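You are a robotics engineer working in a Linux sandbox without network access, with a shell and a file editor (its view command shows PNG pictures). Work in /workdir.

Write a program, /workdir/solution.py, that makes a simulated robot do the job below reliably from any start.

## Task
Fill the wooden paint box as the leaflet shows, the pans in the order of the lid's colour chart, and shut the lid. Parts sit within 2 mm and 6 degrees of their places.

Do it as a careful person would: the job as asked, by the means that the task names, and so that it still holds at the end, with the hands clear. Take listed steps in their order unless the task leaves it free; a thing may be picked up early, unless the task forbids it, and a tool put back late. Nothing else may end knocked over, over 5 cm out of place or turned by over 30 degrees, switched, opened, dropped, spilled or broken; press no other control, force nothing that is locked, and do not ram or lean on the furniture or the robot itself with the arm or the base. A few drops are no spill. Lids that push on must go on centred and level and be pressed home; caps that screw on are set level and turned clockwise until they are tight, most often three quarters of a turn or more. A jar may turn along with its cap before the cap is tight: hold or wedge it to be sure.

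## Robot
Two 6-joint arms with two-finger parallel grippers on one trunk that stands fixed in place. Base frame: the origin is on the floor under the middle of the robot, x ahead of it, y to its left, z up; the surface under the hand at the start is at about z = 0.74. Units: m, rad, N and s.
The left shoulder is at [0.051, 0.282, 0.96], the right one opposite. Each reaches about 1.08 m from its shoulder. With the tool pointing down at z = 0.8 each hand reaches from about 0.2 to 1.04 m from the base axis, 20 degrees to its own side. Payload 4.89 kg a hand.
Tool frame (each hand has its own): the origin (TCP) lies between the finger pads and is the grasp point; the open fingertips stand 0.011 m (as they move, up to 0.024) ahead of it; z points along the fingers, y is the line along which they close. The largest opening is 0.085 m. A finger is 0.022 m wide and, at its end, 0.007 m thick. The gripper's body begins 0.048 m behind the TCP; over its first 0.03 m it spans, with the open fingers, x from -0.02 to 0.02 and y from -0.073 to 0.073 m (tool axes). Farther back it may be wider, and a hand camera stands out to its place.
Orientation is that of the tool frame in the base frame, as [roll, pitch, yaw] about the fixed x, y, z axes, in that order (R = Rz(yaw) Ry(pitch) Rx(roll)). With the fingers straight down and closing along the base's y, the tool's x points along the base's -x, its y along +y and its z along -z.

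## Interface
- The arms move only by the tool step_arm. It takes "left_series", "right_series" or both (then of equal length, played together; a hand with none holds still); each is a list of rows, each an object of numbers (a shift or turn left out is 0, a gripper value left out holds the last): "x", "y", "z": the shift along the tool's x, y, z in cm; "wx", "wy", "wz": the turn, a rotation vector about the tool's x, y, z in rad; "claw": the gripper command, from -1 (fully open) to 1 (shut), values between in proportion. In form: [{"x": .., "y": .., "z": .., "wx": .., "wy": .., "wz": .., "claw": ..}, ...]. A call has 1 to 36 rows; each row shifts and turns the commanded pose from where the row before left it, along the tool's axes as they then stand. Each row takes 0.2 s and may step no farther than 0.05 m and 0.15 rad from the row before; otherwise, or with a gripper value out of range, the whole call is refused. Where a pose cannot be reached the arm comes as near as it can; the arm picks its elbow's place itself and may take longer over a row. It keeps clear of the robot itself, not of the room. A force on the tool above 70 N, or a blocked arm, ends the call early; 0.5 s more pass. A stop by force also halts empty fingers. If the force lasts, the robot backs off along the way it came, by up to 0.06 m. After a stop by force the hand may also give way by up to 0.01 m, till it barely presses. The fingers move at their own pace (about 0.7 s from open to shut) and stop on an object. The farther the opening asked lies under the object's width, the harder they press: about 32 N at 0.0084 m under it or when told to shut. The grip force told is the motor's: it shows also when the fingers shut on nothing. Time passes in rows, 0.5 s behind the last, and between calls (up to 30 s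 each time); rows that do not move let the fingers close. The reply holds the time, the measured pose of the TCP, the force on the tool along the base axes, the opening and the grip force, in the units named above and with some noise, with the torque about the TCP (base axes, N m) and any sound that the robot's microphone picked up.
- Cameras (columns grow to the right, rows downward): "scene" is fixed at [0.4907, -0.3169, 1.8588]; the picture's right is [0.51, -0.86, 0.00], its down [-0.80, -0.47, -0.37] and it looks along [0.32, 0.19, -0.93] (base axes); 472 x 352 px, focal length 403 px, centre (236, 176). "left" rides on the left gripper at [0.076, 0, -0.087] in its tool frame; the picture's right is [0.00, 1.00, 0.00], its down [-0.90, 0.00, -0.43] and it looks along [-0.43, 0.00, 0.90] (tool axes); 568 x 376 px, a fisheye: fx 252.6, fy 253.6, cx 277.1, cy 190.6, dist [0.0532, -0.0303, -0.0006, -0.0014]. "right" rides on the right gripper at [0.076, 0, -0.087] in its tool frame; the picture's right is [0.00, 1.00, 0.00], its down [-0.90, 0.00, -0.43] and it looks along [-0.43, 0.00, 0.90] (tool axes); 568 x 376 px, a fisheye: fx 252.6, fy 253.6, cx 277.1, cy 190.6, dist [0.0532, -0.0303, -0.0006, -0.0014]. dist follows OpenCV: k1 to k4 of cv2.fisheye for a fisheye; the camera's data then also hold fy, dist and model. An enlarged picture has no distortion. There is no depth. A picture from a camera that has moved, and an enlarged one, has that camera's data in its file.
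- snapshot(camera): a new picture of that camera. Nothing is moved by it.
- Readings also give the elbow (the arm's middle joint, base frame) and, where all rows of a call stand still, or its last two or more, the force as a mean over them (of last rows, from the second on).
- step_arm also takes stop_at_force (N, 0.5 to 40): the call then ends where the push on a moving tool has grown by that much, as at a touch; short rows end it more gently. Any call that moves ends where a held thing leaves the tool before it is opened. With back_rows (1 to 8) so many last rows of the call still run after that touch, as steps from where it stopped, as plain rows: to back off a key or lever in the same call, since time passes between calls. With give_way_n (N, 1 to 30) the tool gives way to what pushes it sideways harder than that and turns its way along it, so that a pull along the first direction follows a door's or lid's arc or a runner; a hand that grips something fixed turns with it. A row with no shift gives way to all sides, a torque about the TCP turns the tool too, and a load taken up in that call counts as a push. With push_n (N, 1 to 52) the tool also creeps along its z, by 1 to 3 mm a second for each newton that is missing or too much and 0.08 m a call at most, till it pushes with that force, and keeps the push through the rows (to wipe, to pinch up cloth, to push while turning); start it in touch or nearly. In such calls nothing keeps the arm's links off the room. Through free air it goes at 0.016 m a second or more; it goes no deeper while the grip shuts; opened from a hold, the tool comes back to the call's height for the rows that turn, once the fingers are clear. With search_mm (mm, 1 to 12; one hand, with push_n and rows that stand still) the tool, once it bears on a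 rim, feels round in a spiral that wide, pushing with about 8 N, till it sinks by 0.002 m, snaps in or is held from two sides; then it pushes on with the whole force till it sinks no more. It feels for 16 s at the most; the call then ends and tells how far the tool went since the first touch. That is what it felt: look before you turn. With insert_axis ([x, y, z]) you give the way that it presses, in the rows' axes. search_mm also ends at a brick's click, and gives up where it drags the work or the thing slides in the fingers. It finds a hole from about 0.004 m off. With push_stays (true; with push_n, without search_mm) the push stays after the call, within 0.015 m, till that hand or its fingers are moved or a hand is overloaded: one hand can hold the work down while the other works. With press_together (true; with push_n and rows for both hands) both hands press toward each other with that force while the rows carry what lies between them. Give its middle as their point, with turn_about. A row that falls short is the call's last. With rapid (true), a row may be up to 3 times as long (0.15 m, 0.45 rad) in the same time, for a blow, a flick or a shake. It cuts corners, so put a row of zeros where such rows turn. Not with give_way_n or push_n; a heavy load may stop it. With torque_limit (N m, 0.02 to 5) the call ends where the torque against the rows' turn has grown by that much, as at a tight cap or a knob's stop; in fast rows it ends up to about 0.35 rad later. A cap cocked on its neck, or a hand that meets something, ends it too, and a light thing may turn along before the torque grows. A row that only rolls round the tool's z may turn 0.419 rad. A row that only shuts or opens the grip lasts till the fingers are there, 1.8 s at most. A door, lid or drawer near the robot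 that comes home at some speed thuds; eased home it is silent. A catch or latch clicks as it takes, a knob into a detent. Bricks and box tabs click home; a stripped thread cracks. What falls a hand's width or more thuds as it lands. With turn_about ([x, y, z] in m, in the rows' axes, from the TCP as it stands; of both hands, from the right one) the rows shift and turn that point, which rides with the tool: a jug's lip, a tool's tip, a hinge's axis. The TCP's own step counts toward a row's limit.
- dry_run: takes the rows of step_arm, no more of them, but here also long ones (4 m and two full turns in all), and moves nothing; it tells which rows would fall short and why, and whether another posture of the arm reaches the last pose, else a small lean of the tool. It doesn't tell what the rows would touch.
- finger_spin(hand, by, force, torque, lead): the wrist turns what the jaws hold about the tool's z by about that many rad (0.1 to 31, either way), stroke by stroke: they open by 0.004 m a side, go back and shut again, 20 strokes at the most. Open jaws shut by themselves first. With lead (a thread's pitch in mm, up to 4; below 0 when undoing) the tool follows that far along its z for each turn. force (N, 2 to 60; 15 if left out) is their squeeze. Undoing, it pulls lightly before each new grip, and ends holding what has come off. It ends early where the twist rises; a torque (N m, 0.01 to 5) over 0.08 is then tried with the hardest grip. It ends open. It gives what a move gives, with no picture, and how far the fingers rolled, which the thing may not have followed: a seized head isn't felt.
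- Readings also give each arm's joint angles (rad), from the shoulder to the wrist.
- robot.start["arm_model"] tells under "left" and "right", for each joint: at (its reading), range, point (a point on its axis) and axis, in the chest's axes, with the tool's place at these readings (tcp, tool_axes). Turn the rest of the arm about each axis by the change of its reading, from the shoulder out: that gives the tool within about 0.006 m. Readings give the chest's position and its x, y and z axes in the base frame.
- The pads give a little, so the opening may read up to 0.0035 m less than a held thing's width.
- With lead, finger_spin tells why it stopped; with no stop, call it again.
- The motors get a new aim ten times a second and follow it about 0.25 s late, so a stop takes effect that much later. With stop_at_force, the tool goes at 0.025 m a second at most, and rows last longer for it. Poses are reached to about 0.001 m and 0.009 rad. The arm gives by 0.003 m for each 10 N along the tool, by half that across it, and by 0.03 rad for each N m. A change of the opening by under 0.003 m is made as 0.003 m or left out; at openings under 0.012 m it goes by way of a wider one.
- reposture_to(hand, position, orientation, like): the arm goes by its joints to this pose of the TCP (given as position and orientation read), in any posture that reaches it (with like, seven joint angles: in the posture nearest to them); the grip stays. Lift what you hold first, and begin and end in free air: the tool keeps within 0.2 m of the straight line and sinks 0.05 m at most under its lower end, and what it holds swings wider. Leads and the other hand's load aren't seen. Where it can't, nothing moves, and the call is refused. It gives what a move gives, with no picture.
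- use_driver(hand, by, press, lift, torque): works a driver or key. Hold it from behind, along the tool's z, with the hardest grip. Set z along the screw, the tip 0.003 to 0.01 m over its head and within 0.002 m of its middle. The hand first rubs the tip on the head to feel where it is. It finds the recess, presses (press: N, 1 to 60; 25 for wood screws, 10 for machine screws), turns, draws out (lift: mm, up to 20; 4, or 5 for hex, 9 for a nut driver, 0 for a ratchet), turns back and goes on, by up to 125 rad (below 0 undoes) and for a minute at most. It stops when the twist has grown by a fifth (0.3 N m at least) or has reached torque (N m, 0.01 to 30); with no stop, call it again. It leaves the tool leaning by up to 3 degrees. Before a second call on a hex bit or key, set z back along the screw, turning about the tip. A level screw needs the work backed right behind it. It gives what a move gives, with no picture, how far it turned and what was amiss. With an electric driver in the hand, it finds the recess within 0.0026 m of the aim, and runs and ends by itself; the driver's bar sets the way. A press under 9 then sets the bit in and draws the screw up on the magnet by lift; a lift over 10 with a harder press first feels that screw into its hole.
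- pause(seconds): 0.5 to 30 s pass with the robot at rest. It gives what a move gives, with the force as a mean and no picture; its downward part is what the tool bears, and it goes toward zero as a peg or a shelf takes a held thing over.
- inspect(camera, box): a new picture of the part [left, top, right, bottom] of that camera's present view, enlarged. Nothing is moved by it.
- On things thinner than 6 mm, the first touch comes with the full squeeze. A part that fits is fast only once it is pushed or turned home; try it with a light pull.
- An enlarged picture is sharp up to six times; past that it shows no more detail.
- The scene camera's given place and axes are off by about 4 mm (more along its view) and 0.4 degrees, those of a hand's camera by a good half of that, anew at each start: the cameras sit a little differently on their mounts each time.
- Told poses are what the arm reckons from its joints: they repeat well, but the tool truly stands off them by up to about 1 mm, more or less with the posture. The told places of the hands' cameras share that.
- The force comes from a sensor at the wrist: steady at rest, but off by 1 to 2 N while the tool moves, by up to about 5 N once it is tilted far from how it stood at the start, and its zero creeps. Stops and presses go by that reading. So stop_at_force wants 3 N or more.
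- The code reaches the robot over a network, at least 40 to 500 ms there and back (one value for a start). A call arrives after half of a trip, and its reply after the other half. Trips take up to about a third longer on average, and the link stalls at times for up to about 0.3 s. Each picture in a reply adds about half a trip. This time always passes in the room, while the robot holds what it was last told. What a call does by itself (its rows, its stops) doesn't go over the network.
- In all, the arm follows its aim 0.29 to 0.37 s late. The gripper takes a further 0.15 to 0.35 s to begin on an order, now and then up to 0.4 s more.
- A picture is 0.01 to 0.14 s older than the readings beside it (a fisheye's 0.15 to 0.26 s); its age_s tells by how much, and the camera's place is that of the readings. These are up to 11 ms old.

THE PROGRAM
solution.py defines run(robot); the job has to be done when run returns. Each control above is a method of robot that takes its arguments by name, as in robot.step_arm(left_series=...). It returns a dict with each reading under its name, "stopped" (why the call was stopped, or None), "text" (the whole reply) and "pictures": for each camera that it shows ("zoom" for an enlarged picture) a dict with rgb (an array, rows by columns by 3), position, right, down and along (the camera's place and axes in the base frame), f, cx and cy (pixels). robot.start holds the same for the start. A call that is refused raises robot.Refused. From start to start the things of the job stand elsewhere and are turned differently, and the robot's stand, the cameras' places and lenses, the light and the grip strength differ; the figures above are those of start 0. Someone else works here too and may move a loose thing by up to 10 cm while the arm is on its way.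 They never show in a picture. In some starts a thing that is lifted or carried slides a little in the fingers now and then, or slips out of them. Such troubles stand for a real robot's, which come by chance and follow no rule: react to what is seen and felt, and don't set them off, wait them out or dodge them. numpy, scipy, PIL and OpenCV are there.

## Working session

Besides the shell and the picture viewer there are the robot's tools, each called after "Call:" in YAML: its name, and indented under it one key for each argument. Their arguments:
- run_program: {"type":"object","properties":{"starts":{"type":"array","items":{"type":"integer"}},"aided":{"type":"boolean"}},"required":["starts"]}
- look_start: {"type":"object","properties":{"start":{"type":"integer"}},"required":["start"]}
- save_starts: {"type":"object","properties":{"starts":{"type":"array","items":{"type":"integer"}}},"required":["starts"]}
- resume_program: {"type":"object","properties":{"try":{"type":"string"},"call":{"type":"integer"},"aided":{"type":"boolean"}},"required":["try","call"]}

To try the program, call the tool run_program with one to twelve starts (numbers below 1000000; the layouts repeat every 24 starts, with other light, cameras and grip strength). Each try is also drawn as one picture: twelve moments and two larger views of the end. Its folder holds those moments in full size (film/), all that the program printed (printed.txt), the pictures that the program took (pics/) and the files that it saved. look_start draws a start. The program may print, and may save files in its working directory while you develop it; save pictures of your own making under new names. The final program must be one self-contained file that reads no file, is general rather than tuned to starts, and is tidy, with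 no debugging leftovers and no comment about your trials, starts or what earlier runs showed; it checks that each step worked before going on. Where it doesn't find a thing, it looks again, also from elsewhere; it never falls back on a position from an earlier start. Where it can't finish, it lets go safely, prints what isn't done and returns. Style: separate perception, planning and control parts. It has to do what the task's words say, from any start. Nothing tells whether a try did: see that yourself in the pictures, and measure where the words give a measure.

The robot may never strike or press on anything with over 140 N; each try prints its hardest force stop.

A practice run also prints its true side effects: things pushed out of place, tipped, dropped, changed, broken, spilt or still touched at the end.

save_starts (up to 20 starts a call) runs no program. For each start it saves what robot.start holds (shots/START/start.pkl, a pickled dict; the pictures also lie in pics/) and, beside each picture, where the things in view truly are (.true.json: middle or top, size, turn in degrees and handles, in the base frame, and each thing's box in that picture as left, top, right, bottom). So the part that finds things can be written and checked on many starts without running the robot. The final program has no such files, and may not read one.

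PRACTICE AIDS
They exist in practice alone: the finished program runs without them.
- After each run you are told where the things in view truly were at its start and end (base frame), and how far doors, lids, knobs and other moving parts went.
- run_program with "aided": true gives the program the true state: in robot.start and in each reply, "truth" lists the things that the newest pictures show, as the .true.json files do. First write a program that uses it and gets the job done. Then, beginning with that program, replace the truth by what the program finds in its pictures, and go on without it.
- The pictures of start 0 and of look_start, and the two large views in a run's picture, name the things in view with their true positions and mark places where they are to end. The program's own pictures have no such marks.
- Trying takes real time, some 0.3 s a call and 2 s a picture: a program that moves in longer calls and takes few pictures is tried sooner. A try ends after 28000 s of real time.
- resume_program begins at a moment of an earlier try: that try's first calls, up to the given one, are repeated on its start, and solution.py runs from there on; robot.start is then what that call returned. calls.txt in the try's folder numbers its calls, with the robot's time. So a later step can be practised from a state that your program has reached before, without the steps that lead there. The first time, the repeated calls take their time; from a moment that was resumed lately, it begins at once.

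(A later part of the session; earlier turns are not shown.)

```bash
cd /workdir; mkdir -p dev view; cat > dev/mont.py <<'E'
import cv2,numpy as np,sys
def mont(ims,cols,scale=1):
    ims=[cv2.resize(i,None,fx=scale,fy=scale,interpolation=cv2.INTER_CUBIC) if scale!=1 else i for i in ims]
    h=max(i.shape[0] for i in ims);w=max(i.shape[1] for i in ims)
    rows=(len(ims)+cols-1)//cols
    o=np.zeros((rows*h,cols*w,3),np.uint8)
    for k,i in enumerate(ims):
        if i.ndim==2:i=np.dstack([i]*3)
        o[k//cols*h:k//cols*h+i.shape[0],k%cols*w:k%cols*w+i.shape[1]]=i
    return o
if __name__=='__main__':
    out,cols,sc=sys.argv[1],int(sys.argv[2]),float(sys.argv[3])
    cv2.imwrite(out,mont([cv2.imread(f) for f in sys.argv[4:]],cols,sc))
E
python3 dev/mont.py view/a.png 4 1 $(for i in 0 1 2 3 4 5 6 7 8 9 10 11; do echo shots/$i/pics/000_scene.png; done)
python3 dev/mont.py view/b.png 4 1 $(for i in $(seq 12 23); do echo shots/$i/pics/000_scene.png; done)
python3 - <<'E'
import json
for i in range(24):
    T={}
    for c in ['scene','left','right']:
        for t in json.load(open(f'shots/{i}/pics/000_{c}.true.json'))['things']: T[t['name']]=t
    print('---',i)
    for n,t in T.items():
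        if 'pan' in n: continue
        print('  ',n,{k:v for k,v in t.items() if k not in('name','box')})
    print('  ',[(n,t['centre'][:2]) for n,t in T.items() if 'pan' in n], set(tuple(t['size']) for n,t in T.items() if 'pan' in n))
E
```

```text
--- 0
   wooden paint box {'centre': [0.873, -0.013, 0.751], 'size': [0.235, 0.17, 0.022], 'yaw': 20.0, 'tilt': 0, 'foot_top_z': [0.74, 0.762]}
   steel water cup {'centre': [0.695, -0.059, 0.751], 'size': [0.044, 0.044, 0.022], 'yaw': -178.0, 'tilt': 0, 'foot_top_z': [0.74, 0.762]}
   white wax block {'centre': [0.94, 0.341, 0.747], 'size': [0.042, 0.024, 0.014], 'yaw': -109.0, 'tilt': 0, 'foot_top_z': [0.74, 0.754]}
   travel brush {'centre': [0.909, -0.276, 0.747], 'size': [0.014, 0.014, 0.17], 'yaw': 153.0, 'tilt': 90, 'foot_top_z': [0.74, 0.754]}
   paint box lid {'centre': [0.824, 0.122, 0.824], 'handles': [[0.811, 0.158, 0.901]], 'moves': 'turns', 'axis': [-0.94, -0.34, 0.0], 'pivot': [0.844, 0.067, 0.762], 'now': 125.0, 'shut_open': [0.0, 125.0]}
   [('large green pan', [0.679, 0.326]), ('large red pan', [0.681, 0.19]), ('large blue pan', [0.8, 0.231]), ('large yellow pan', [0.887, 0.157]), ('large black pan', [0.973, 0.22]), ('large pink pan', [0.687, 0.093]), ('large brown pan', [0.722, -0.333]), ('large teal pan', [0.825, -0.301]), ('large orange pan', [0.682, -0.245]), ('large purple pan', [0.765, -0.175])] {(0.026, 0.038, 0.016)}
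--- 1
   wooden paint box {'centre': [0.803, -0.18, 0.751], 'size': [0.235, 0.17, 0.022], 'yaw': -87.0, 'tilt': 0, 'foot_top_z': [0.74, 0.762]}
   steel water cup {'centre': [0.712, -0.435, 0.751], 'size': [0.044, 0.044, 0.022], 'yaw': -39.0, 'tilt': 0, 'foot_top_z': [0.74, 0.762]}
   white wax block {'centre': [0.782, 0.068, 0.747], 'size': [0.042, 0.024, 0.014], 'yaw': 175.0, 'tilt': 0, 'foot_top_z': [0.74, 0.754]}
   travel brush {'centre': [0.809, -0.418, 0.747], 'size': [0.014, 0.014, 0.17], 'yaw': 177.0, 'tilt': 90, 'foot_top_z': [0.74, 0.754]}
   [('large green pan', [0.715, 0.171]), ('large red pan', [1.009, -0.075]), ('large blue pan', [0.654, -0.151]), ('large yellow pan', [0.667, 0.016]), ('large black pan', [0.628, -0.067]), ('large pink pan', [0.755, -0.009]), ('large brown pan', [0.58, -0.198]), ('large teal pan', [0.612, -0.456]), ('large orange pan', [0.644, -0.281]), ('large purple pan', [0.896, -0.426])] {(0.026, 0.038, 0.016)}
--- 2
   wooden paint box {'centre': [0.88, -0.119, 0.751], 'size': [0.235, 0.17, 0.022], 'yaw': -16.0, 'tilt': 0, 'foot_top_z': [0.74, 0.762]}
   steel water cup {'centre': [0.77, -0.414, 0.751], 'size': [0.044, 0.044, 0.022], 'yaw': -163.0, 'tilt': 0, 'foot_top_z': [0.74, 0.762]}
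   white wax block {'centre': [0.917, 0.12, 0.747], 'size': [0.042, 0.024, 0.014], 'yaw': 39.0, 'tilt': 0, 'foot_top_z': [0.74, 0.754]}
   travel brush {'centre': [0.861, -0.403, 0.747], 'size': [0.014, 0.014, 0.17], 'yaw': 151.0, 'tilt': 90, 'foot_top_z': [0.74, 0.754]}
   paint box lid {'centre': [0.92, 0.02, 0.824], 'handles': [[0.931, 0.057, 0.901]], 'moves': 'turns', 'axis': [-0.96, 0.28, 0.0], 'pivot': [0.904, -0.037, 0.762], 'now': 125.0, 'shut_open': [0.0, 125.0]}
   [('large green pan', [0.822, 0.097]), ('large red pan', [0.693, -0.249]), ('large blue pan', [0.638, 0.201]), ('large yellow pan', [0.715, 0.221]), ('large black pan', [0.661, -0.034]), ('large pink pan', [0.657, 0.119]), ('large brown pan', [0.611, -0.274]), ('large teal pan', [0.635, -0.198]), ('large orange pan', [0.689, -0.318]), ('large purple pan', [0.577, -0.363])] {(0.026, 0.038, 0.016)}
--- 3
   wooden paint box {'centre': [0.687, 0.058, 0.751], 'size': [0.235, 0.17, 0.022], 'yaw': 5.0, 'tilt': 0, 'foot_top_z': [0.74, 0.762]}
   steel water cup {'centre': [0.651, -0.219, 0.751], 'size': [0.044, 0.044, 0.022], 'yaw': 113.0, 'tilt': 0, 'foot_top_z': [0.74, 0.762]}
   white wax block {'centre': [0.708, 0.361, 0.747], 'size': [0.042, 0.024, 0.014], 'yaw': 73.0, 'tilt': 0, 'foot_top_z': [0.74, 0.754]}
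   travel brush {'centre': [0.768, -0.172, 0.747], 'size': [0.014, 0.014, 0.17], 'yaw': 170.0, 'tilt': 90, 'foot_top_z': [0.74, 0.754]}
   paint box lid {'centre': [0.674, 0.202, 0.824], 'handles': [[0.671, 0.24, 0.901]], 'moves': 'turns', 'axis': [-1.0, -0.09, 0.0], 'pivot': [0.679, 0.143, 0.762], 'now': 125.0, 'shut_open': [0.0, 125.0]}
   [('large green pan', [0.793, 0.221]), ('large red pan', [0.659, 0.232]), ('large blue pan', [0.793, 0.308]), ('large yellow pan', [0.621, 0.392]), ('large black pan', [0.874, 0.375]), ('large pink pan', [1.021, 0.225]), ('large brown pan', [0.978, 0.023]), ('large teal pan', [0.641, -0.101]), ('large orange pan', [0.859, -0.041]), ('large purple pan', [0.753, -0.313])] {(0.026, 0.038, 0.016)}
--- 4
   wooden paint box {'centre': [0.882, -0.095, 0.751], 'size': [0.235, 0.17, 0.022], 'yaw': 3.0, 'tilt': 0, 'foot_top_z': [0.74, 0.762]}
   steel water cup {'centre': [0.705, -0.407, 0.751], 'size': [0.044, 0.044, 0.022], 'yaw': 95.0, 'tilt': 0, 'foot_top_z': [0.74, 0.762]}
   white wax block {'centre': [0.629, 0.031, 0.747], 'size': [0.042, 0.024, 0.014], 'yaw': 117.0, 'tilt': 0, 'foot_top_z': [0.74, 0.754]}
   travel brush {'centre': [0.801, -0.297, 0.747], 'size': [0.014, 0.014, 0.17], 'yaw': 146.0, 'tilt': 90, 'foot_top_z': [0.74, 0.754]}
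   paint box lid {'centre': [0.875, 0.049, 0.824], 'handles': [[0.873, 0.088, 0.901]], 'moves': 'turns', 'axis': [-1.0, -0.05, 0.0], 'pivot': [0.878, -0.01, 0.762], 'now': 125.0, 'shut_open': [0.0, 125.0]}
   [('large green pan', [0.57, 0.205]), ('large red pan', [0.779, 0.063]), ('large blue pan', [0.639, 0.155]), ('large yellow pan', [0.954, 0.044]), ('large black pan', [0.815, 0.175]), ('large pink pan', [0.687, -0.149]), ('large brown pan', [0.72, -0.232]), ('large teal pan', [0.551, -0.204]), ('large orange pan', [0.624, -0.292]), ('large purple pan', [0.781, -0.451])] {(0.026, 0.038, 0.016)}
--- 5
   wooden paint box {'centre': [0.772, 0.032, 0.751], 'size': [0.235, 0.17, 0.022], 'yaw': -92.0, 'tilt': 0, 'foot_top_z': [0.74, 0.762]}
   steel water cup {'centre': [0.751, -0.218, 0.751], 'size': [0.044, 0.044, 0.022], 'yaw': -80.0, 'tilt': 0, 'foot_top_z': [0.74, 0.762]}
   white wax block {'centre': [0.71, 0.397, 0.747], 'size': [0.042, 0.024, 0.014], 'yaw': 148.0, 'tilt': 0, 'foot_top_z': [0.74, 0.754]}
   travel brush {'centre': [0.924, -0.138, 0.747], 'size': [0.014, 0.014, 0.17], 'yaw': 151.0, 'tilt': 90, 'foot_top_z': [0.74, 0.754]}
   paint box lid {'centre': [0.917, 0.026, 0.824], 'handles': [[0.955, 0.025, 0.901]], 'moves': 'turns', 'axis': [0.04, 1.0, 0.0], 'pivot': [0.857, 0.029, 0.762], 'now': 125.0, 'shut_open': [0.0, 125.0]}
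   [('large green pan', [0.804, 0.349]), ('large red pan', [0.756, 0.19]), ('large blue pan', [0.794, 0.281]), ('large yellow pan', [0.842, 0.201]), ('large black pan', [0.551, 0.34]), ('large pink pan', [0.702, 0.246]), ('large brown pan', [0.614, 0.043]), ('large teal pan', [0.656, -0.345]), ('large orange pan', [0.692, -0.156]), ('large purple pan', [0.778, -0.131])] {(0.026, 0.038, 0.016)}
--- 6
   wooden paint box {'centre': [0.735, -0.062, 0.751], 'size': [0.235, 0.17, 0.022], 'yaw': 152.0, 'tilt': 0, 'foot_top_z': [0.74, 0.762]}
   steel water cup {'centre': [0.76, -0.292, 0.751], 'size': [0.044, 0.044, 0.022], 'yaw': 89.0, 'tilt': 0, 'foot_top_z': [0.74, 0.762]}
   white wax block {'centre': [0.539, 0.237, 0.747], 'size': [0.042, 0.024, 0.014], 'yaw': -178.0, 'tilt': 0, 'foot_top_z': [0.74, 0.754]}
   travel brush {'centre': [0.822, -0.301, 0.747], 'size': [0.014, 0.014, 0.17], 'yaw': 158.0, 'tilt': 90, 'foot_top_z': [0.74, 0.754]}
   paint box lid {'centre': [0.668, -0.19, 0.824], 'handles': [[0.65, -0.224, 0.901]], 'moves': 'turns', 'axis': [0.89, -0.46, 0.0], 'pivot': [0.695, -0.138, 0.762], 'now': 125.0, 'shut_open': [0.0, 125.0]}
   [('large green pan', [0.933, 0.088]), ('large red pan', [0.722, 0.108]), ('large blue pan', [0.842, 0.121]), ('large yellow pan', [0.886, 0.184]), ('large black pan', [0.768, 0.225]), ('large pink pan', [0.633, 0.141]), ('large brown pan', [0.578, -0.324]), ('large teal pan', [0.732, -0.368]), ('large orange pan', [0.534, -0.197]), ('large purple pan', [0.891, -0.262])] {(0.026, 0.038, 0.016)}
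--- 7
   wooden paint box {'centre': [0.78, 0.008, 0.751], 'size': [0.235, 0.17, 0.022], 'yaw': 0.0, 'tilt': 0, 'foot_top_z': [0.74, 0.762]}
   steel water cup {'centre': [0.695, -0.34, 0.751], 'size': [0.044, 0.044, 0.022], 'yaw': -59.0, 'tilt': 0, 'foot_top_z': [0.74, 0.762]}
   white wax block {'centre': [0.847, -0.223, 0.747], 'size': [0.042, 0.024, 0.014], 'yaw': 10.0, 'tilt': 0, 'foot_top_z': [0.74, 0.754]}
   travel brush {'centre': [0.942, -0.268, 0.747], 'size': [0.014, 0.014, 0.17], 'yaw': 157.0, 'tilt': 90, 'foot_top_z': [0.74, 0.754]}
   paint box lid {'centre': [0.781, 0.153, 0.824], 'handles': [[0.782, 0.191, 0.901]], 'moves': 'turns', 'axis': [-1.0, 0.01, 0.0], 'pivot': [0.781, 0.093, 0.762], 'now': 125.0, 'shut_open': [0.0, 125.0]}
   [('large green pan', [0.853, -0.129]), ('large red pan', [0.771, 0.209]), ('large blue pan', [0.829, 0.272]), ('large yellow pan', [0.943, -0.009]), ('large black pan', [0.933, 0.146]), ('large pink pan', [0.576, 0.219]), ('large brown pan', [0.623, -0.119]), ('large teal pan', [0.696, -0.202]), ('large orange pan', [0.824, -0.334]), ('large purple pan', [0.852, -0.439])] {(0.026, 0.038, 0.016)}
--- 8
   wooden paint box {'centre': [0.845, -0.084, 0.751], 'size': [0.235, 0.17, 0.022], 'yaw': 10.0, 'tilt': 0, 'foot_top_z': [0.74, 0.762]}
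   steel water cup {'centre': [0.725, -0.232, 0.751], 'size': [0.044, 0.044, 0.022], 'yaw': -158.0, 'tilt': 0, 'foot_top_z': [0.74, 0.762]}
   white wax block {'centre': [0.824, 0.197, 0.747], 'size': [0.042, 0.024, 0.014], 'yaw': 35.0, 'tilt': 0, 'foot_top_z': [0.74, 0.754]}
   travel brush {'centre': [0.813, -0.327, 0.747], 'size': [0.014, 0.014, 0.17], 'yaw': 172.0, 'tilt': 90, 'foot_top_z': [0.74, 0.754]}
   paint box lid {'centre': [0.821, 0.059, 0.824], 'handles': [[0.814, 0.096, 0.901]], 'moves': 'turns', 'axis': [-0.99, -0.17, 0.0], 'pivot': [0.831, 0.0, 0.762], 'now': 125.0, 'shut_open': [0.0, 125.0]}
   [('large green pan', [0.614, 0.166]), ('large red pan', [0.569, -0.118]), ('large blue pan', [0.737, 0.09]), ('large yellow pan', [0.563, 0.249]), ('large black pan', [0.555, 0.033]), ('large pink pan', [0.886, 0.169]), ('large brown pan', [0.711, -0.305]), ('large teal pan', [0.657, -0.423]), ('large orange pan', [0.61, -0.359]), ('large purple pan', [0.647, -0.071])] {(0.026, 0.038, 0.016)}
--- 9
   wooden paint box {'centre': [0.78, -0.019, 0.751], 'size': [0.235, 0.17, 0.022], 'yaw': -102.0, 'tilt': 0, 'foot_top_z': [0.74, 0.762]}
   steel water cup {'centre': [0.808, -0.411, 0.751], 'size': [0.044, 0.044, 0.022], 'yaw': -26.0, 'tilt': 0, 'foot_top_z': [0.74, 0.762]}
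   white wax block {'centre': [0.689, 0.299, 0.747], 'size': [0.042, 0.024, 0.014], 'yaw': 125.0, 'tilt': 0, 'foot_top_z': [0.74, 0.754]}
   travel brush {'centre': [0.809, -0.273, 0.747], 'size': [0.014, 0.014, 0.17], 'yaw': 152.0, 'tilt': 90, 'foot_top_z': [0.74, 0.754]}
   paint box lid {'centre': [0.921, -0.05, 0.824], 'handles': [[0.958, -0.059, 0.901]], 'moves': 'turns', 'axis': [0.22, 0.98, 0.0], 'pivot': [0.863, -0.038, 0.762], 'now': 125.0, 'shut_open': [0.0, 125.0]}
   [('large green pan', [0.786, 0.183]), ('large red pan', [0.667, 0.15]), ('large blue pan', [0.837, 0.315]), ('large yellow pan', [0.603, -0.002]), ('large black pan', [0.563, 0.217]), ('large pink pan', [0.968, 0.208]), ('large brown pan', [0.712, -0.352]), ('large teal pan', [0.622, -0.161]), ('large orange pan', [0.761, -0.254]), ('large purple pan', [0.881, -0.247])] {(0.026, 0.038, 0.016)}
--- 10
   wooden paint box {'centre': [0.913, 0.057, 0.751], 'size': [0.235, 0.17, 0.022], 'yaw': -9.0, 'tilt': 0, 'foot_top_z': [0.74, 0.762]}
   steel water cup {'centre': [0.75, -0.143, 0.751], 'size': [0.044, 0.044, 0.022], 'yaw': 148.0, 'tilt': 0, 'foot_top_z': [0.74, 0.762]}
   white wax block {'centre': [0.61, -0.092, 0.747], 'size': [0.042, 0.024, 0.014], 'yaw': -10.0, 'tilt': 0, 'foot_top_z': [0.74, 0.754]}
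   travel brush {'centre': [0.848, -0.184, 0.747], 'size': [0.014, 0.014, 0.17], 'yaw': 137.0, 'tilt': 90, 'foot_top_z': [0.74, 0.754]}
   paint box lid {'centre': [0.936, 0.199, 0.824], 'handles': [[0.942, 0.237, 0.901]], 'moves': 'turns', 'axis': [-0.99, 0.16, 0.0], 'pivot': [0.926, 0.14, 0.762], 'now': 125.0, 'shut_open': [0.0, 125.0]}
   [('large green pan', [0.712, -0.035]), ('large red pan', [0.689, 0.173]), ('large blue pan', [0.911, 0.207]), ('large yellow pan', [0.564, 0.052]), ('large black pan', [0.8, 0.256]), ('large pink pan', [0.675, 0.261]), ('large brown pan', [0.755, -0.275]), ('large teal pan', [0.579, -0.035]), ('large orange pan', [0.616, -0.214]), ('large purple pan', [0.634, 0.022])] {(0.026, 0.038, 0.016)}
--- 11
   wooden paint box {'centre': [0.747, -0.164, 0.751], 'size': [0.235, 0.17, 0.022], 'yaw': -80.0, 'tilt': 0, 'foot_top_z': [0.74, 0.762]}
   steel water cup {'centre': [0.711, -0.448, 0.751], 'size': [0.044, 0.044, 0.022], 'yaw': -64.0, 'tilt': 0, 'foot_top_z': [0.74, 0.762]}
   white wax block {'centre': [1.034, 0.035, 0.747], 'size': [0.042, 0.024, 0.014], 'yaw': -22.0, 'tilt': 0, 'foot_top_z': [0.74, 0.754]}
   travel brush {'centre': [0.909, -0.379, 0.747], 'size': [0.014, 0.014, 0.17], 'yaw': 174.0, 'tilt': 90, 'foot_top_z': [0.74, 0.754]}
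   paint box lid {'centre': [0.889, -0.139, 0.824], 'handles': [[0.927, -0.132, 0.901]], 'moves': 'turns', 'axis': [-0.17, 0.98, 0.0], 'pivot': [0.831, -0.149, 0.762], 'now': 125.0, 'shut_open': [0.0, 125.0]}
   [('large green pan', [0.649, 0.181]), ('large red pan', [0.875, 0.014]), ('large blue pan', [0.82, 0.076]), ('large yellow pan', [0.96, -0.035]), ('large black pan', [0.909, 0.085]), ('large pink pan', [0.855, 0.189]), ('large orange pan', [0.864, -0.523]), ('large purple pan', [0.755, -0.37])] {(0.026, 0.038, 0.016)}
--- 12
   wooden paint box {'centre': [0.784, -0.016, 0.751], 'size': [0.235, 0.17, 0.022], 'yaw': -88.0, 'tilt': 0, 'foot_top_z': [0.74, 0.762]}
   steel water cup {'centre': [0.721, -0.438, 0.751], 'size': [0.044, 0.044, 0.022], 'yaw': 26.0, 'tilt': 0, 'foot_top_z': [0.74, 0.762]}
   white wax block {'centre': [0.888, 0.265, 0.747], 'size': [0.042, 0.024, 0.014], 'yaw': -62.0, 'tilt': 0, 'foot_top_z': [0.74, 0.754]}
   travel brush {'centre': [0.84, -0.299, 0.747], 'size': [0.014, 0.014, 0.17], 'yaw': 147.0, 'tilt': 90, 'foot_top_z': [0.74, 0.754]}
   paint box lid {'centre': [0.928, -0.012, 0.824], 'handles': [[0.966, -0.011, 0.901]], 'moves': 'turns', 'axis': [-0.03, 1.0, 0.0], 'pivot': [0.869, -0.014, 0.762], 'now': 125.0, 'shut_open': [0.0, 125.0]}
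   [('large green pan', [0.578, 0.062]), ('large blue pan', [0.851, 0.161]), ('large yellow pan', [0.753, 0.301]), ('large black pan', [0.621, 0.289]), ('large pink pan', [0.826, 0.327]), ('large brown pan', [0.696, -0.174]), ('large teal pan', [0.602, -0.259]), ('large orange pan', [0.654, 0.086]), ('large purple pan', [0.565, -0.101])] {(0.026, 0.038, 0.016)}
--- 13
   wooden paint box {'centre': [0.715, -0.064, 0.751], 'size': [0.235, 0.17, 0.022], 'yaw': -21.0, 'tilt': 0, 'foot_top_z': [0.74, 0.762]}
   steel water cup {'centre': [0.679, -0.387, 0.751], 'size': [0.044, 0.044, 0.022], 'yaw': 45.0, 'tilt': 0, 'foot_top_z': [0.74, 0.762]}
   white wax block {'centre': [0.812, 0.28, 0.747], 'size': [0.042, 0.024, 0.014], 'yaw': 40.0, 'tilt': 0, 'foot_top_z': [0.74, 0.754]}
   travel brush {'centre': [0.837, -0.33, 0.747], 'size': [0.014, 0.014, 0.17], 'yaw': 162.0, 'tilt': 90, 'foot_top_z': [0.74, 0.754]}
   paint box lid {'centre': [0.767, 0.071, 0.824], 'handles': [[0.781, 0.106, 0.901]], 'moves': 'turns', 'axis': [-0.93, 0.36, 0.0], 'pivot': [0.746, 0.015, 0.762], 'now': 125.0, 'shut_open': [0.0, 125.0]}
   [('large green pan', [0.67, 0.274]), ('large red pan', [0.733, 0.243]), ('large blue pan', [0.732, 0.126]), ('large yellow pan', [0.949, 0.044]), ('large black pan', [0.546, 0.138]), ('large pink pan', [0.821, 0.183]), ('large brown pan', [0.895, -0.306]), ('large teal pan', [0.472, -0.189]), ('large orange pan', [0.777, -0.24]), ('large purple pan', [0.753, -0.406])] {(0.026, 0.038, 0.016)}
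--- 14
   wooden paint box {'centre': [0.92, -0.113, 0.751], 'size': [0.235, 0.17, 0.022], 'yaw': 12.0, 'tilt': 0, 'foot_top_z': [0.74, 0.762]}
   steel water cup {'centre': [0.686, -0.498, 0.751], 'size': [0.044, 0.044, 0.022], 'yaw': 17.0, 'tilt': 0, 'foot_top_z': [0.74, 0.762]}
   white wax block {'centre': [0.759, 0.183, 0.747], 'size': [0.042, 0.024, 0.014], 'yaw': -175.0, 'tilt': 0, 'foot_top_z': [0.74, 0.754]}
   travel brush {'centre': [0.794, -0.363, 0.747], 'size': [0.014, 0.014, 0.17], 'yaw': 139.0, 'tilt': 90, 'foot_top_z': [0.74, 0.754]}
   paint box lid {'centre': [0.89, 0.028, 0.824], 'handles': [[0.882, 0.065, 0.901]], 'moves': 'turns', 'axis': [-0.98, -0.21, 0.0], 'pivot': [0.903, -0.03, 0.762], 'now': 125.0, 'shut_open': [0.0, 125.0]}
   [('large green pan', [0.728, 0.015]), ('large red pan', [0.816, 0.148]), ('large blue pan', [0.936, 0.03]), ('large yellow pan', [0.849, 0.051]), ('large black pan', [0.733, 0.122]), ('large pink pan', [0.57, -0.02]), ('large brown pan', [0.632, -0.156]), ('large teal pan', [0.721, -0.311]), ('large orange pan', [0.734, -0.2]), ('large purple pan', [0.577, -0.406])] {(0.026, 0.038, 0.016)}
--- 15
   wooden paint box {'centre': [0.699, -0.112, 0.751], 'size': [0.235, 0.17, 0.022], 'yaw': 13.0, 'tilt': 0, 'foot_top_z': [0.74, 0.762]}
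   steel water cup {'centre': [0.76, -0.305, 0.751], 'size': [0.044, 0.044, 0.022], 'yaw': 170.0, 'tilt': 0, 'foot_top_z': [0.74, 0.762]}
   white wax block {'centre': [0.594, 0.075, 0.747], 'size': [0.042, 0.024, 0.014], 'yaw': -51.0, 'tilt': 0, 'foot_top_z': [0.74, 0.754]}
   travel brush {'centre': [0.843, -0.416, 0.747], 'size': [0.014, 0.014, 0.17], 'yaw': 152.0, 'tilt': 90, 'foot_top_z': [0.74, 0.754]}
   paint box lid {'centre': [0.667, 0.029, 0.824], 'handles': [[0.659, 0.066, 0.901]], 'moves': 'turns', 'axis': [-0.98, -0.22, 0.0], 'pivot': [0.68, -0.029, 0.762], 'now': 125.0, 'shut_open': [0.0, 125.0]}
   [('large green pan', [0.986, -0.009]), ('large red pan', [0.909, -0.085]), ('large blue pan', [0.909, 0.09]), ('large yellow pan', [0.604, 0.156]), ('large black pan', [0.75, 0.041]), ('large pink pan', [0.781, 0.139]), ('large brown pan', [0.793, -0.411]), ('large teal pan', [0.88, -0.574]), ('large orange pan', [0.601, -0.428]), ('large purple pan', [0.854, -0.287])] {(0.026, 0.038, 0.016)}
--- 16
   wooden paint box {'centre': [0.915, 0.128, 0.751], 'size': [0.235, 0.17, 0.022], 'yaw': -1.0, 'tilt': 0, 'foot_top_z': [0.74, 0.762]}
   steel water cup {'centre': [0.588, -0.131, 0.751], 'size': [0.044, 0.044, 0.022], 'yaw': -94.0, 'tilt': 0, 'foot_top_z': [0.74, 0.762]}
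   white wax block {'centre': [0.68, 0.291, 0.747], 'size': [0.042, 0.024, 0.014], 'yaw': 125.0, 'tilt': 0, 'foot_top_z': [0.74, 0.754]}
   travel brush {'centre': [0.849, -0.12, 0.747], 'size': [0.014, 0.014, 0.17], 'yaw': 151.0, 'tilt': 90, 'foot_top_z': [0.74, 0.754]}
   paint box lid {'centre': [0.918, 0.272, 0.824], 'handles': [[0.918, 0.31, 0.901]], 'moves': 'turns', 'axis': [-1.0, 0.02, 0.0], 'pivot': [0.917, 0.213, 0.762], 'now': 125.0, 'shut_open': [0.0, 125.0]}
   [('large green pan', [0.735, 0.36]), ('large red pan', [0.488, 0.237]), ('large blue pan', [0.726, 0.157]), ('large yellow pan', [0.746, -0.04]), ('large black pan', [0.74, 0.435]), ('large pink pan', [0.747, 0.063]), ('large brown pan', [0.768, -0.103]), ('large teal pan', [0.619, 0.059]), ('large orange pan', [0.76, -0.26]), ('large purple pan', [0.689, -0.137])] {(0.026, 0.038, 0.016)}
--- 17
   wooden paint box {'centre': [0.872, -0.135, 0.751], 'size': [0.235, 0.17, 0.022], 'yaw': 15.0, 'tilt': 0, 'foot_top_z': [0.74, 0.762]}
   steel water cup {'centre': [0.691, -0.213, 0.751], 'size': [0.044, 0.044, 0.022], 'yaw': 171.0, 'tilt': 0, 'foot_top_z': [0.74, 0.762]}
   white wax block {'centre': [0.58, -0.133, 0.747], 'size': [0.042, 0.024, 0.014], 'yaw': -5.0, 'tilt': 0, 'foot_top_z': [0.74, 0.754]}
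   travel brush {'centre': [0.827, -0.401, 0.747], 'size': [0.014, 0.014, 0.17], 'yaw': 143.0, 'tilt': 90, 'foot_top_z': [0.74, 0.754]}
   paint box lid {'centre': [0.835, 0.005, 0.824], 'handles': [[0.825, 0.041, 0.901]], 'moves': 'turns', 'axis': [-0.97, -0.26, 0.0], 'pivot': [0.85, -0.053, 0.762], 'now': 125.0, 'shut_open': [0.0, 125.0]}
   [('large green pan', [0.748, 0.251]), ('large red pan', [0.534, 0.004]), ('large blue pan', [0.62, 0.12]), ('large yellow pan', [0.685, 0.243]), ('large black pan', [0.608, 0.043]), ('large pink pan', [0.826, 0.19]), ('large brown pan', [0.697, 0.027]), ('large teal pan', [0.767, -0.359]), ('large orange pan', [0.696, -0.371]), ('large purple pan', [0.731, -0.289])] {(0.026, 0.038, 0.016)}
--- 18
   wooden paint box {'centre': [0.795, 0.032, 0.751], 'size': [0.235, 0.17, 0.022], 'yaw': -7.0, 'tilt': 0, 'foot_top_z': [0.74, 0.762]}
   steel water cup {'centre': [0.887, -0.309, 0.751], 'size': [0.044, 0.044, 0.022], 'yaw': 78.0, 'tilt': 0, 'foot_top_z': [0.74, 0.762]}
   white wax block {'centre': [0.879, 0.171, 0.747], 'size': [0.042, 0.024, 0.014], 'yaw': -113.0, 'tilt': 0, 'foot_top_z': [0.74, 0.754]}
   travel brush {'centre': [0.771, -0.166, 0.747], 'size': [0.014, 0.014, 0.17], 'yaw': 131.0, 'tilt': 90, 'foot_top_z': [0.74, 0.754]}
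   paint box lid {'centre': [0.813, 0.176, 0.824], 'handles': [[0.818, 0.213, 0.901]], 'moves': 'turns', 'axis': [-0.99, 0.13, 0.0], 'pivot': [0.805, 0.117, 0.762], 'now': 125.0, 'shut_open': [0.0, 125.0]}
   [('large green pan', [0.584, 0.076]), ('large red pan', [0.761, 0.202]), ('large blue pan', [1.004, 0.222]), ('large yellow pan', [0.693, 0.28]), ('large black pan', [0.92, 0.24]), ('large pink pan', [0.761, 0.277]), ('large brown pan', [0.613, -0.148]), ('large teal pan', [0.588, -0.033]), ('large orange pan', [0.725, -0.298]), ('large purple pan', [0.627, -0.251])] {(0.026, 0.038, 0.016)}
--- 19
   wooden paint box {'centre': [0.707, -0.227, 0.751], 'size': [0.235, 0.17, 0.022], 'yaw': -168.0, 'tilt': 0, 'foot_top_z': [0.74, 0.762]}
   steel water cup {'centre': [0.892, -0.25, 0.751], 'size': [0.044, 0.044, 0.022], 'yaw': 83.0, 'tilt': 0, 'foot_top_z': [0.74, 0.762]}
   white wax block {'centre': [0.791, -0.067, 0.747], 'size': [0.042, 0.024, 0.014], 'yaw': -102.0, 'tilt': 0, 'foot_top_z': [0.74, 0.754]}
   travel brush {'centre': [0.925, -0.434, 0.747], 'size': [0.014, 0.014, 0.17], 'yaw': 179.0, 'tilt': 90, 'foot_top_z': [0.74, 0.754]}
   paint box lid {'centre': [0.737, -0.369, 0.824], 'handles': [[0.745, -0.406, 0.901]], 'moves': 'turns', 'axis': [0.98, 0.21, 0.0], 'pivot': [0.725, -0.31, 0.762], 'now': 125.0, 'shut_open': [0.0, 125.0]}
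   [('large green pan', [0.578, -0.065]), ('large red pan', [0.922, 0.069]), ('large blue pan', [0.691, 0.148]), ('large yellow pan', [0.91, 0.007]), ('large black pan', [0.842, 0.004]), ('large pink pan', [0.881, 0.198]), ('large brown pan', [1.001, -0.289]), ('large orange pan', [0.73, -0.018]), ('large purple pan', [0.881, -0.103])] {(0.026, 0.038, 0.016)}
--- 20
   wooden paint box {'centre': [0.81, -0.02, 0.751], 'size': [0.235, 0.17, 0.022], 'yaw': -90.0, 'tilt': 0, 'foot_top_z': [0.74, 0.762]}
   steel water cup {'centre': [0.699, -0.185, 0.751], 'size': [0.044, 0.044, 0.022], 'yaw': -148.0, 'tilt': 0, 'foot_top_z': [0.74, 0.762]}
   white wax block {'centre': [0.845, 0.155, 0.747], 'size': [0.042, 0.024, 0.014], 'yaw': -120.0, 'tilt': 0, 'foot_top_z': [0.74, 0.754]}
   travel brush {'centre': [0.877, -0.255, 0.747], 'size': [0.014, 0.014, 0.17], 'yaw': 158.0, 'tilt': 90, 'foot_top_z': [0.74, 0.754]}
   paint box leaflet {'centre': [1.092, -0.333, 0.873], 'size': [0.42, 0.193, 0.265], 'yaw': -82.0, 'tilt': 0, 'foot_top_z': [0.74, 1.005]}
   [('large green pan', [0.654, 0.152]), ('large red pan', [0.842, 0.3]), ('large blue pan', [0.651, 0.016]), ('large yellow pan', [0.766, 0.141]), ('large black pan', [0.62, -0.119]), ('large pink pan', [0.874, 0.223]), ('large brown pan', [0.686, -0.276]), ('large teal pan', [0.757, -0.277]), ('large orange pan', [0.826, -0.299]), ('large purple pan', [0.93, -0.264])] {(0.026, 0.038, 0.016)}
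--- 21
   wooden paint box {'centre': [0.811, -0.052, 0.751], 'size': [0.235, 0.17, 0.022], 'yaw': 87.0, 'tilt': 0, 'foot_top_z': [0.74, 0.762]}
   steel water cup {'centre': [0.582, -0.164, 0.751], 'size': [0.044, 0.044, 0.022], 'yaw': 149.0, 'tilt': 0, 'foot_top_z': [0.74, 0.762]}
   white wax block {'centre': [0.571, 0.163, 0.747], 'size': [0.042, 0.024, 0.014], 'yaw': -128.0, 'tilt': 0, 'foot_top_z': [0.74, 0.754]}
   travel brush {'centre': [0.797, -0.346, 0.747], 'size': [0.014, 0.014, 0.17], 'yaw': 121.0, 'tilt': 90, 'foot_top_z': [0.74, 0.754]}
   paint box lid {'centre': [0.667, -0.045, 0.824], 'handles': [[0.629, -0.043, 0.901]], 'moves': 'turns', 'axis': [-0.05, -1.0, 0.0], 'pivot': [0.726, -0.048, 0.762], 'now': 125.0, 'shut_open': [0.0, 125.0]}
   paint box leaflet {'centre': [1.037, -0.362, 0.873], 'size': [0.42, 0.193, 0.265], 'yaw': -89.0, 'tilt': 0, 'foot_top_z': [0.74, 1.005]}
   [('large green pan', [0.655, -0.044]), ('large red pan', [0.865, 0.175]), ('large blue pan', [0.682, 0.083]), ('large yellow pan', [0.688, 0.192]), ('large black pan', [0.7, 0.283]), ('large pink pan', [0.805, 0.215]), ('large brown pan', [0.879, -0.231]), ('large teal pan', [0.57, -0.344]), ('large orange pan', [0.791, -0.464]), ('large purple pan', [0.631, -0.314])] {(0.026, 0.038, 0.016)}
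--- 22
   wooden paint box {'centre': [0.732, -0.038, 0.751], 'size': [0.235, 0.17, 0.022], 'yaw': -16.0, 'tilt': 0, 'foot_top_z': [0.74, 0.762]}
   steel water cup {'centre': [0.721, -0.394, 0.751], 'size': [0.044, 0.044, 0.022], 'yaw': -166.0, 'tilt': 0, 'foot_top_z': [0.74, 0.762]}
   white wax block {'centre': [0.816, -0.242, 0.747], 'size': [0.042, 0.024, 0.014], 'yaw': -94.0, 'tilt': 0, 'foot_top_z': [0.74, 0.754]}
   travel brush {'centre': [0.718, -0.265, 0.747], 'size': [0.014, 0.014, 0.17], 'yaw': 141.0, 'tilt': 90, 'foot_top_z': [0.74, 0.754]}
   paint box lid {'centre': [0.772, 0.101, 0.824], 'handles': [[0.782, 0.138, 0.901]], 'moves': 'turns', 'axis': [-0.96, 0.27, 0.0], 'pivot': [0.755, 0.044, 0.762], 'now': 125.0, 'shut_open': [0.0, 125.0]}
   [('large green pan', [0.534, -0.133]), ('large red pan', [0.702, 0.173]), ('large blue pan', [0.916, 0.085]), ('large yellow pan', [0.871, 0.239]), ('large black pan', [0.8, 0.131]), ('large pink pan', [0.98, 0.127]), ('large brown pan', [0.764, -0.456]), ('large teal pan', [0.591, -0.326]), ('large orange pan', [0.635, -0.214]), ('large purple pan', [0.908, -0.03])] {(0.026, 0.038, 0.016)}
--- 23
   wooden paint box {'centre': [0.859, 0.105, 0.751], 'size': [0.235, 0.17, 0.022], 'yaw': 22.0, 'tilt': 0, 'foot_top_z': [0.74, 0.762]}
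   steel water cup {'centre': [0.778, -0.304, 0.751], 'size': [0.044, 0.044, 0.022], 'yaw': -68.0, 'tilt': 0, 'foot_top_z': [0.74, 0.762]}
   white wax block {'centre': [0.65, 0.004, 0.747], 'size': [0.042, 0.024, 0.014], 'yaw': 111.0, 'tilt': 0, 'foot_top_z': [0.74, 0.754]}
   travel brush {'centre': [0.933, -0.211, 0.747], 'size': [0.014, 0.014, 0.17], 'yaw': 152.0, 'tilt': 90, 'foot_top_z': [0.74, 0.754]}
   paint box lid {'centre': [0.805, 0.239, 0.824], 'handles': [[0.791, 0.275, 0.901]], 'moves': 'turns', 'axis': [-0.93, -0.37, 0.0], 'pivot': [0.827, 0.184, 0.762], 'now': 125.0, 'shut_open': [0.0, 125.0]}
   [('large green pan', [0.775, -0.131]), ('large red pan', [0.666, 0.308]), ('large blue pan', [0.918, 0.273]), ('large yellow pan', [0.813, 0.311]), ('large black pan', [0.563, 0.18]), ('large pink pan', [0.592, 0.329]), ('large brown pan', [0.693, -0.242]), ('large teal pan', [0.715, -0.128]), ('large orange pan', [0.826, -0.203]), ('large purple pan', [0.577, -0.209])] {(0.026, 0.038, 0.016)}
```

View /workdir/view/a.png

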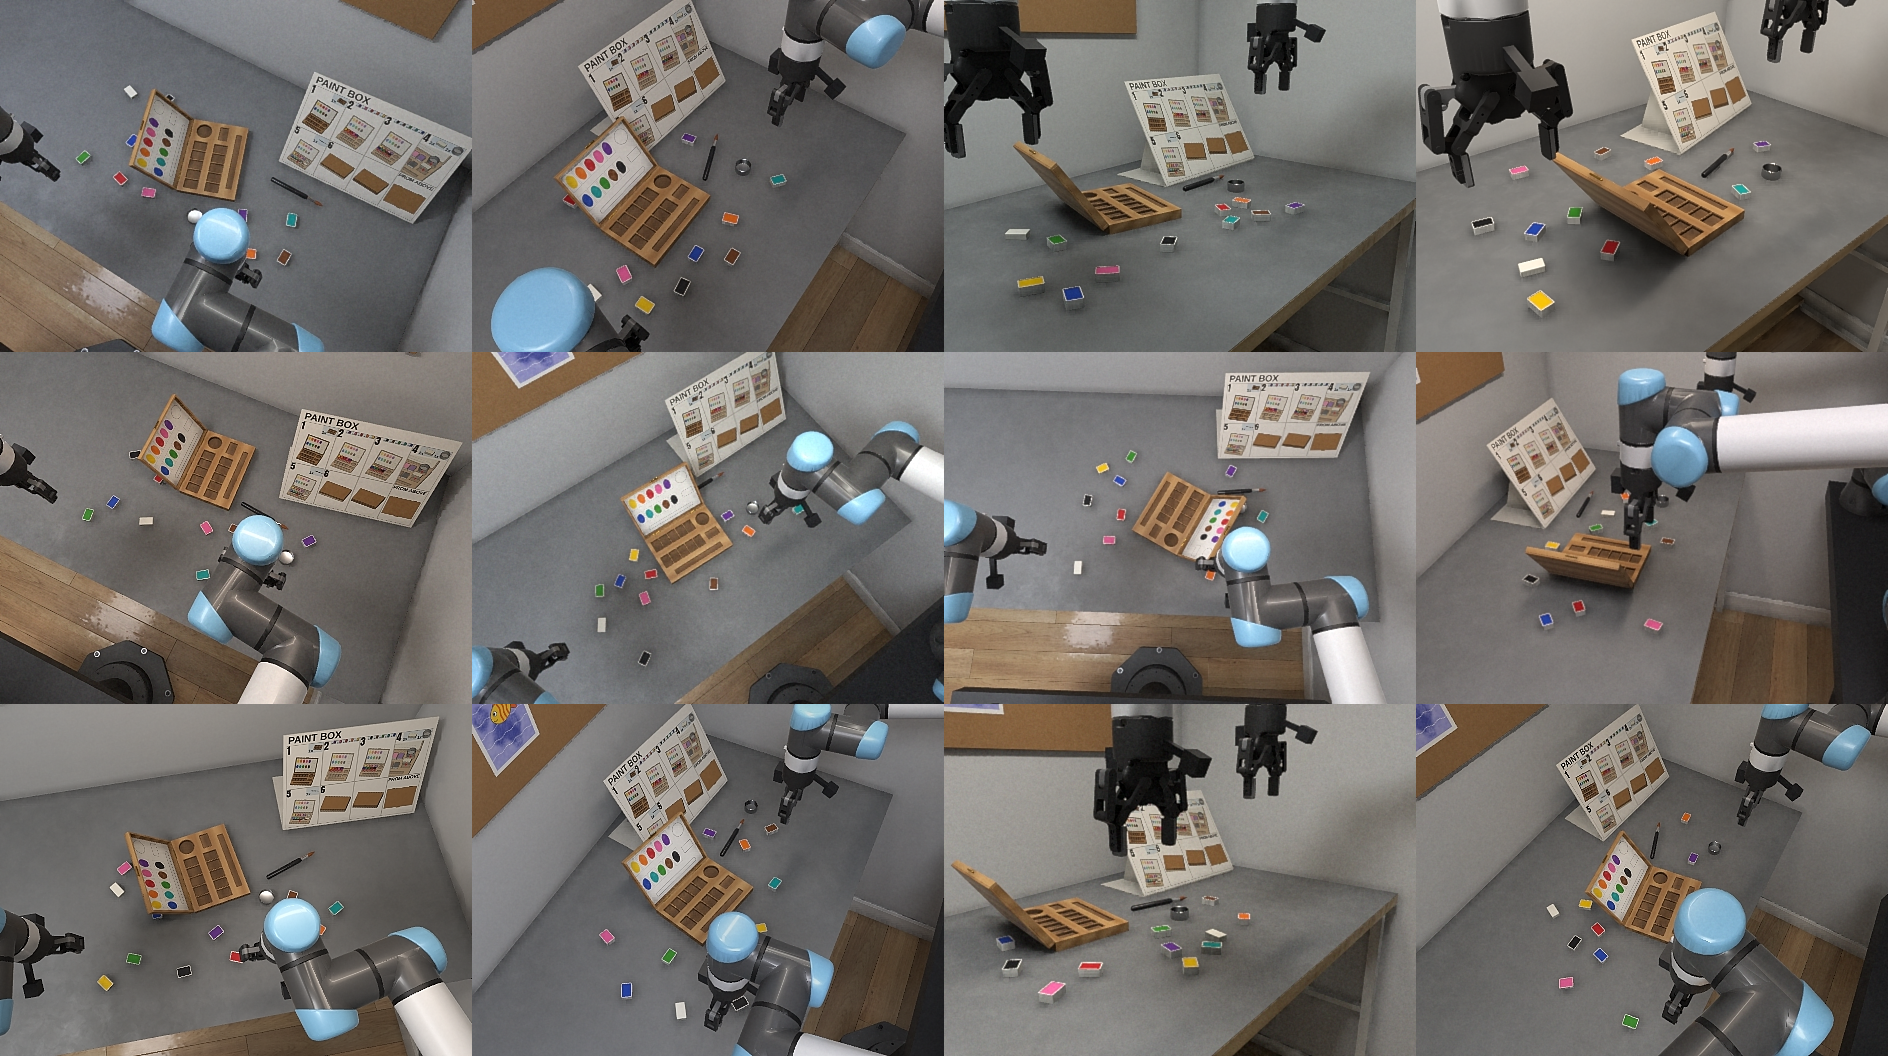

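View /workdir/view/b.png

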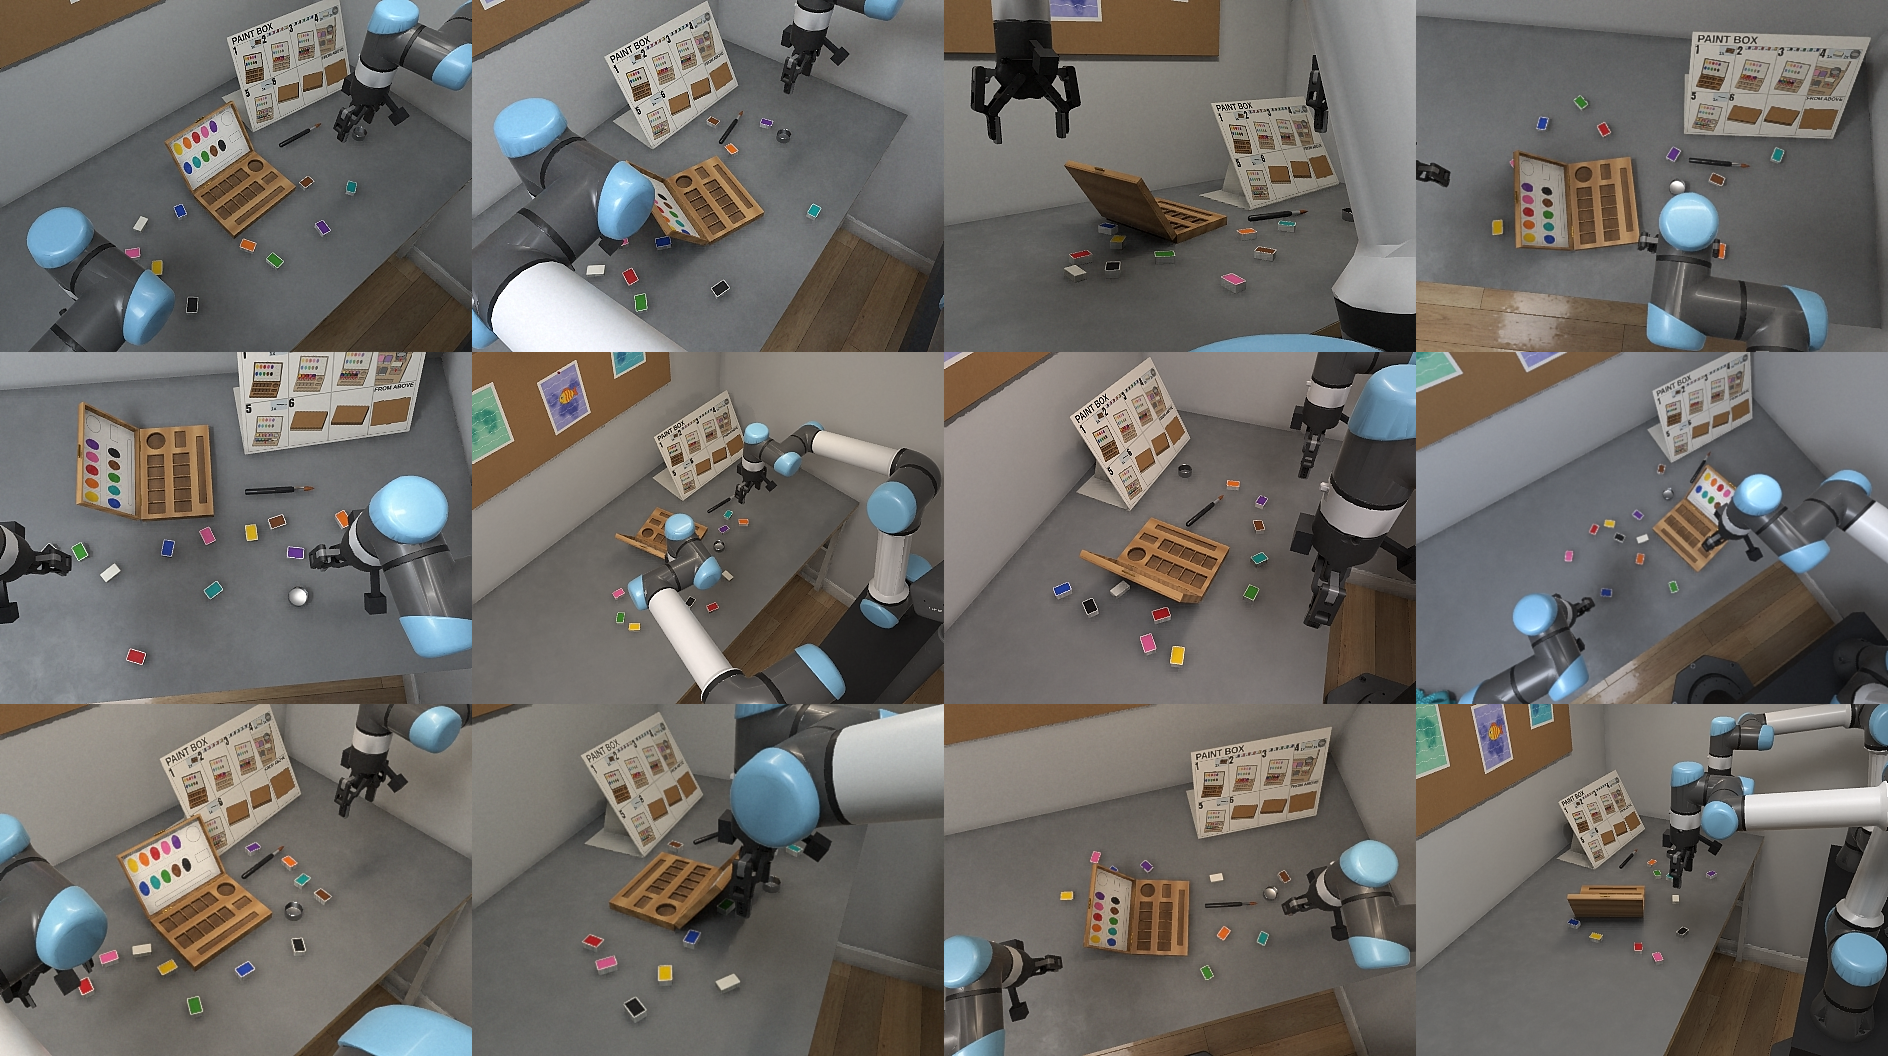

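```bash
cd /workdir; cat > solution.py <<'E'
import numpy as np
def run(robot):
    r=robot.inspect(camera='scene',box=[240,15,400,140])
    print({k:(v if k!='rgb' else v.shape) for k,v in r['pictures']['zoom'].items()}, r['text'], list(r.keys()))
    for b in ([245,30,320,90],[310,20,390,80],[248,80,320,135],[310,70,390,130],[135,155,255,255]):
        r=robot.inspect(camera='scene',box=b)
        print(r['pictures']['zoom']['rgb'].shape, r['pictures']['zoom']['f'])
E
```

```text
(no output)
```

Call:
run_program:
  starts: [22]
  aided: true

```text
start 22: the program ran to its end; ended at 2 s after 6 calls; force stops 0; side effects: none; picture: runs/003_start22/film.png
truly, at the start (base frame, m): wooden paint box middle [0.732, -0.038, 0.751], turned -16.0 degrees; large green pan middle [0.534, -0.133, 0.748], turned 104.0 degrees; large red pan middle [0.702, 0.173, 0.748], turned -35.0 degrees; large blue pan middle [0.916, 0.085, 0.748], turned 40.0 degrees; large yellow pan middle [0.871, 0.239, 0.748], turned -12.0 degrees; large black pan middle [0.8, 0.131, 0.748], turned 96.0 degrees; large pink pan middle [0.98, 0.127, 0.748], turned 61.0 degrees; large brown pan middle [0.764, -0.456, 0.748], turned -75.0 degrees; large teal pan middle [0.591, -0.326, 0.748], turned 50.0 degrees; large orange pan middle [0.635, -0.214, 0.748], turned -142.0 degrees; large purple pan middle [0.908, -0.03, 0.748], turned -57.0 degrees; steel water cup middle [0.721, -0.394, 0.751], turned -166.0 degrees; white wax block middle [0.816, -0.242, 0.747], turned -94.0 degrees; travel brush middle [0.718, -0.265, 0.747], turned 141.0 degrees; paint box lid middle [0.772, 0.101, 0.824], turned to 125.0 degrees (shut 0.0, open 125.0)
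truly, at the end (base frame, m): wooden paint box middle [0.732, -0.038, 0.751], turned -16.0 degrees; large green pan middle [0.534, -0.133, 0.748], turned 104.0 degrees; large red pan middle [0.702, 0.173, 0.748], turned -35.0 degrees; large blue pan middle [0.916, 0.085, 0.748], turned 40.0 degrees; large yellow pan middle [0.871, 0.239, 0.748], turned -12.0 degrees; large black pan middle [0.8, 0.131, 0.748], turned 96.0 degrees; large pink pan middle [0.98, 0.127, 0.748], turned 61.0 degrees; large brown pan middle [0.764, -0.456, 0.748], turned -75.0 degrees; large teal pan middle [0.591, -0.326, 0.748], turned 50.0 degrees; large orange pan middle [0.635, -0.214, 0.748], turned -142.0 degrees; large purple pan middle [0.908, -0.03, 0.748], turned -57.0 degrees; steel water cup middle [0.721, -0.394, 0.751], turned -166.0 degrees; white wax block middle [0.816, -0.242, 0.747], turned -94.0 degrees; travel brush middle [0.718, -0.265, 0.747], turned 141.0 degrees; paint box lid middle [0.772, 0.101, 0.824], turned to 125.0 degrees (shut 0.0, open 125.0)
truly, parts that move: paint box lid turns from 0 (shut) to 125 (open) degrees: 125 at the start, 125 to 125 on the way, 125 at the end
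{'position': array([ 0.4854, -0.0393,  1.8552]), 'right': array([-0.2411, -0.9705,  0.    ]), 'down': array([-0.9236,  0.2295, -0.307 ]), 'along': array([ 0.298 , -0.074 , -0.9517]), 'f': 999.1, 'cx': -0.5, 'cy': 453.4, 'age_s': 0.069, 'rgb': (352, 472, 3)} 2.82 times; it has an f, cx and cy of its own ['stopped', 'text', '2.82 times; it has an f, cx and cy of its own', 'truth', 'pictures']
(352, 472, 3) 2081.4
(352, 472, 3) 2081.4
(352, 472, 3) 2270.7
(352, 472, 3) 2081.4
(352, 472, 3) 1248.9
```

```bash
cd /workdir; ls runs/003_start22 runs/003_start22/*/; cat runs/003_start22/calls.txt; python3 dev/mont.py view/a.png 3 1.3 runs/003_start22/pics/*zoom*.png
```

```text
runs/003_start22:
calls.txt
film
film.png
pics
printed.txt
solution.py

runs/003_start22/film/:
00_0s.png
01_0s.png
02_0s.png
03_0s.png
04_0s.png
05_0s.png
06_2s.png
07_2s.png
08_2s.png
09_2s.png
10_2s.png
11_2s.png

runs/003_start22/pics/:
000_left.json
000_left.png
000_right.json
000_right.png
000_scene.json
000_scene.png
001_zoom.json
001_zoom.png
002_zoom.json
002_zoom.png
003_zoom.json
003_zoom.png
004_zoom.json
004_zoom.png
005_zoom.json
005_zoom.png
006_zoom.json
006_zoom.png
1 0.1 s inspect
2 0.4 s inspect
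3 0.7 s inspect
4 1.0 s inspect
5 1.2 s inspect
6 1.5 s inspect
```

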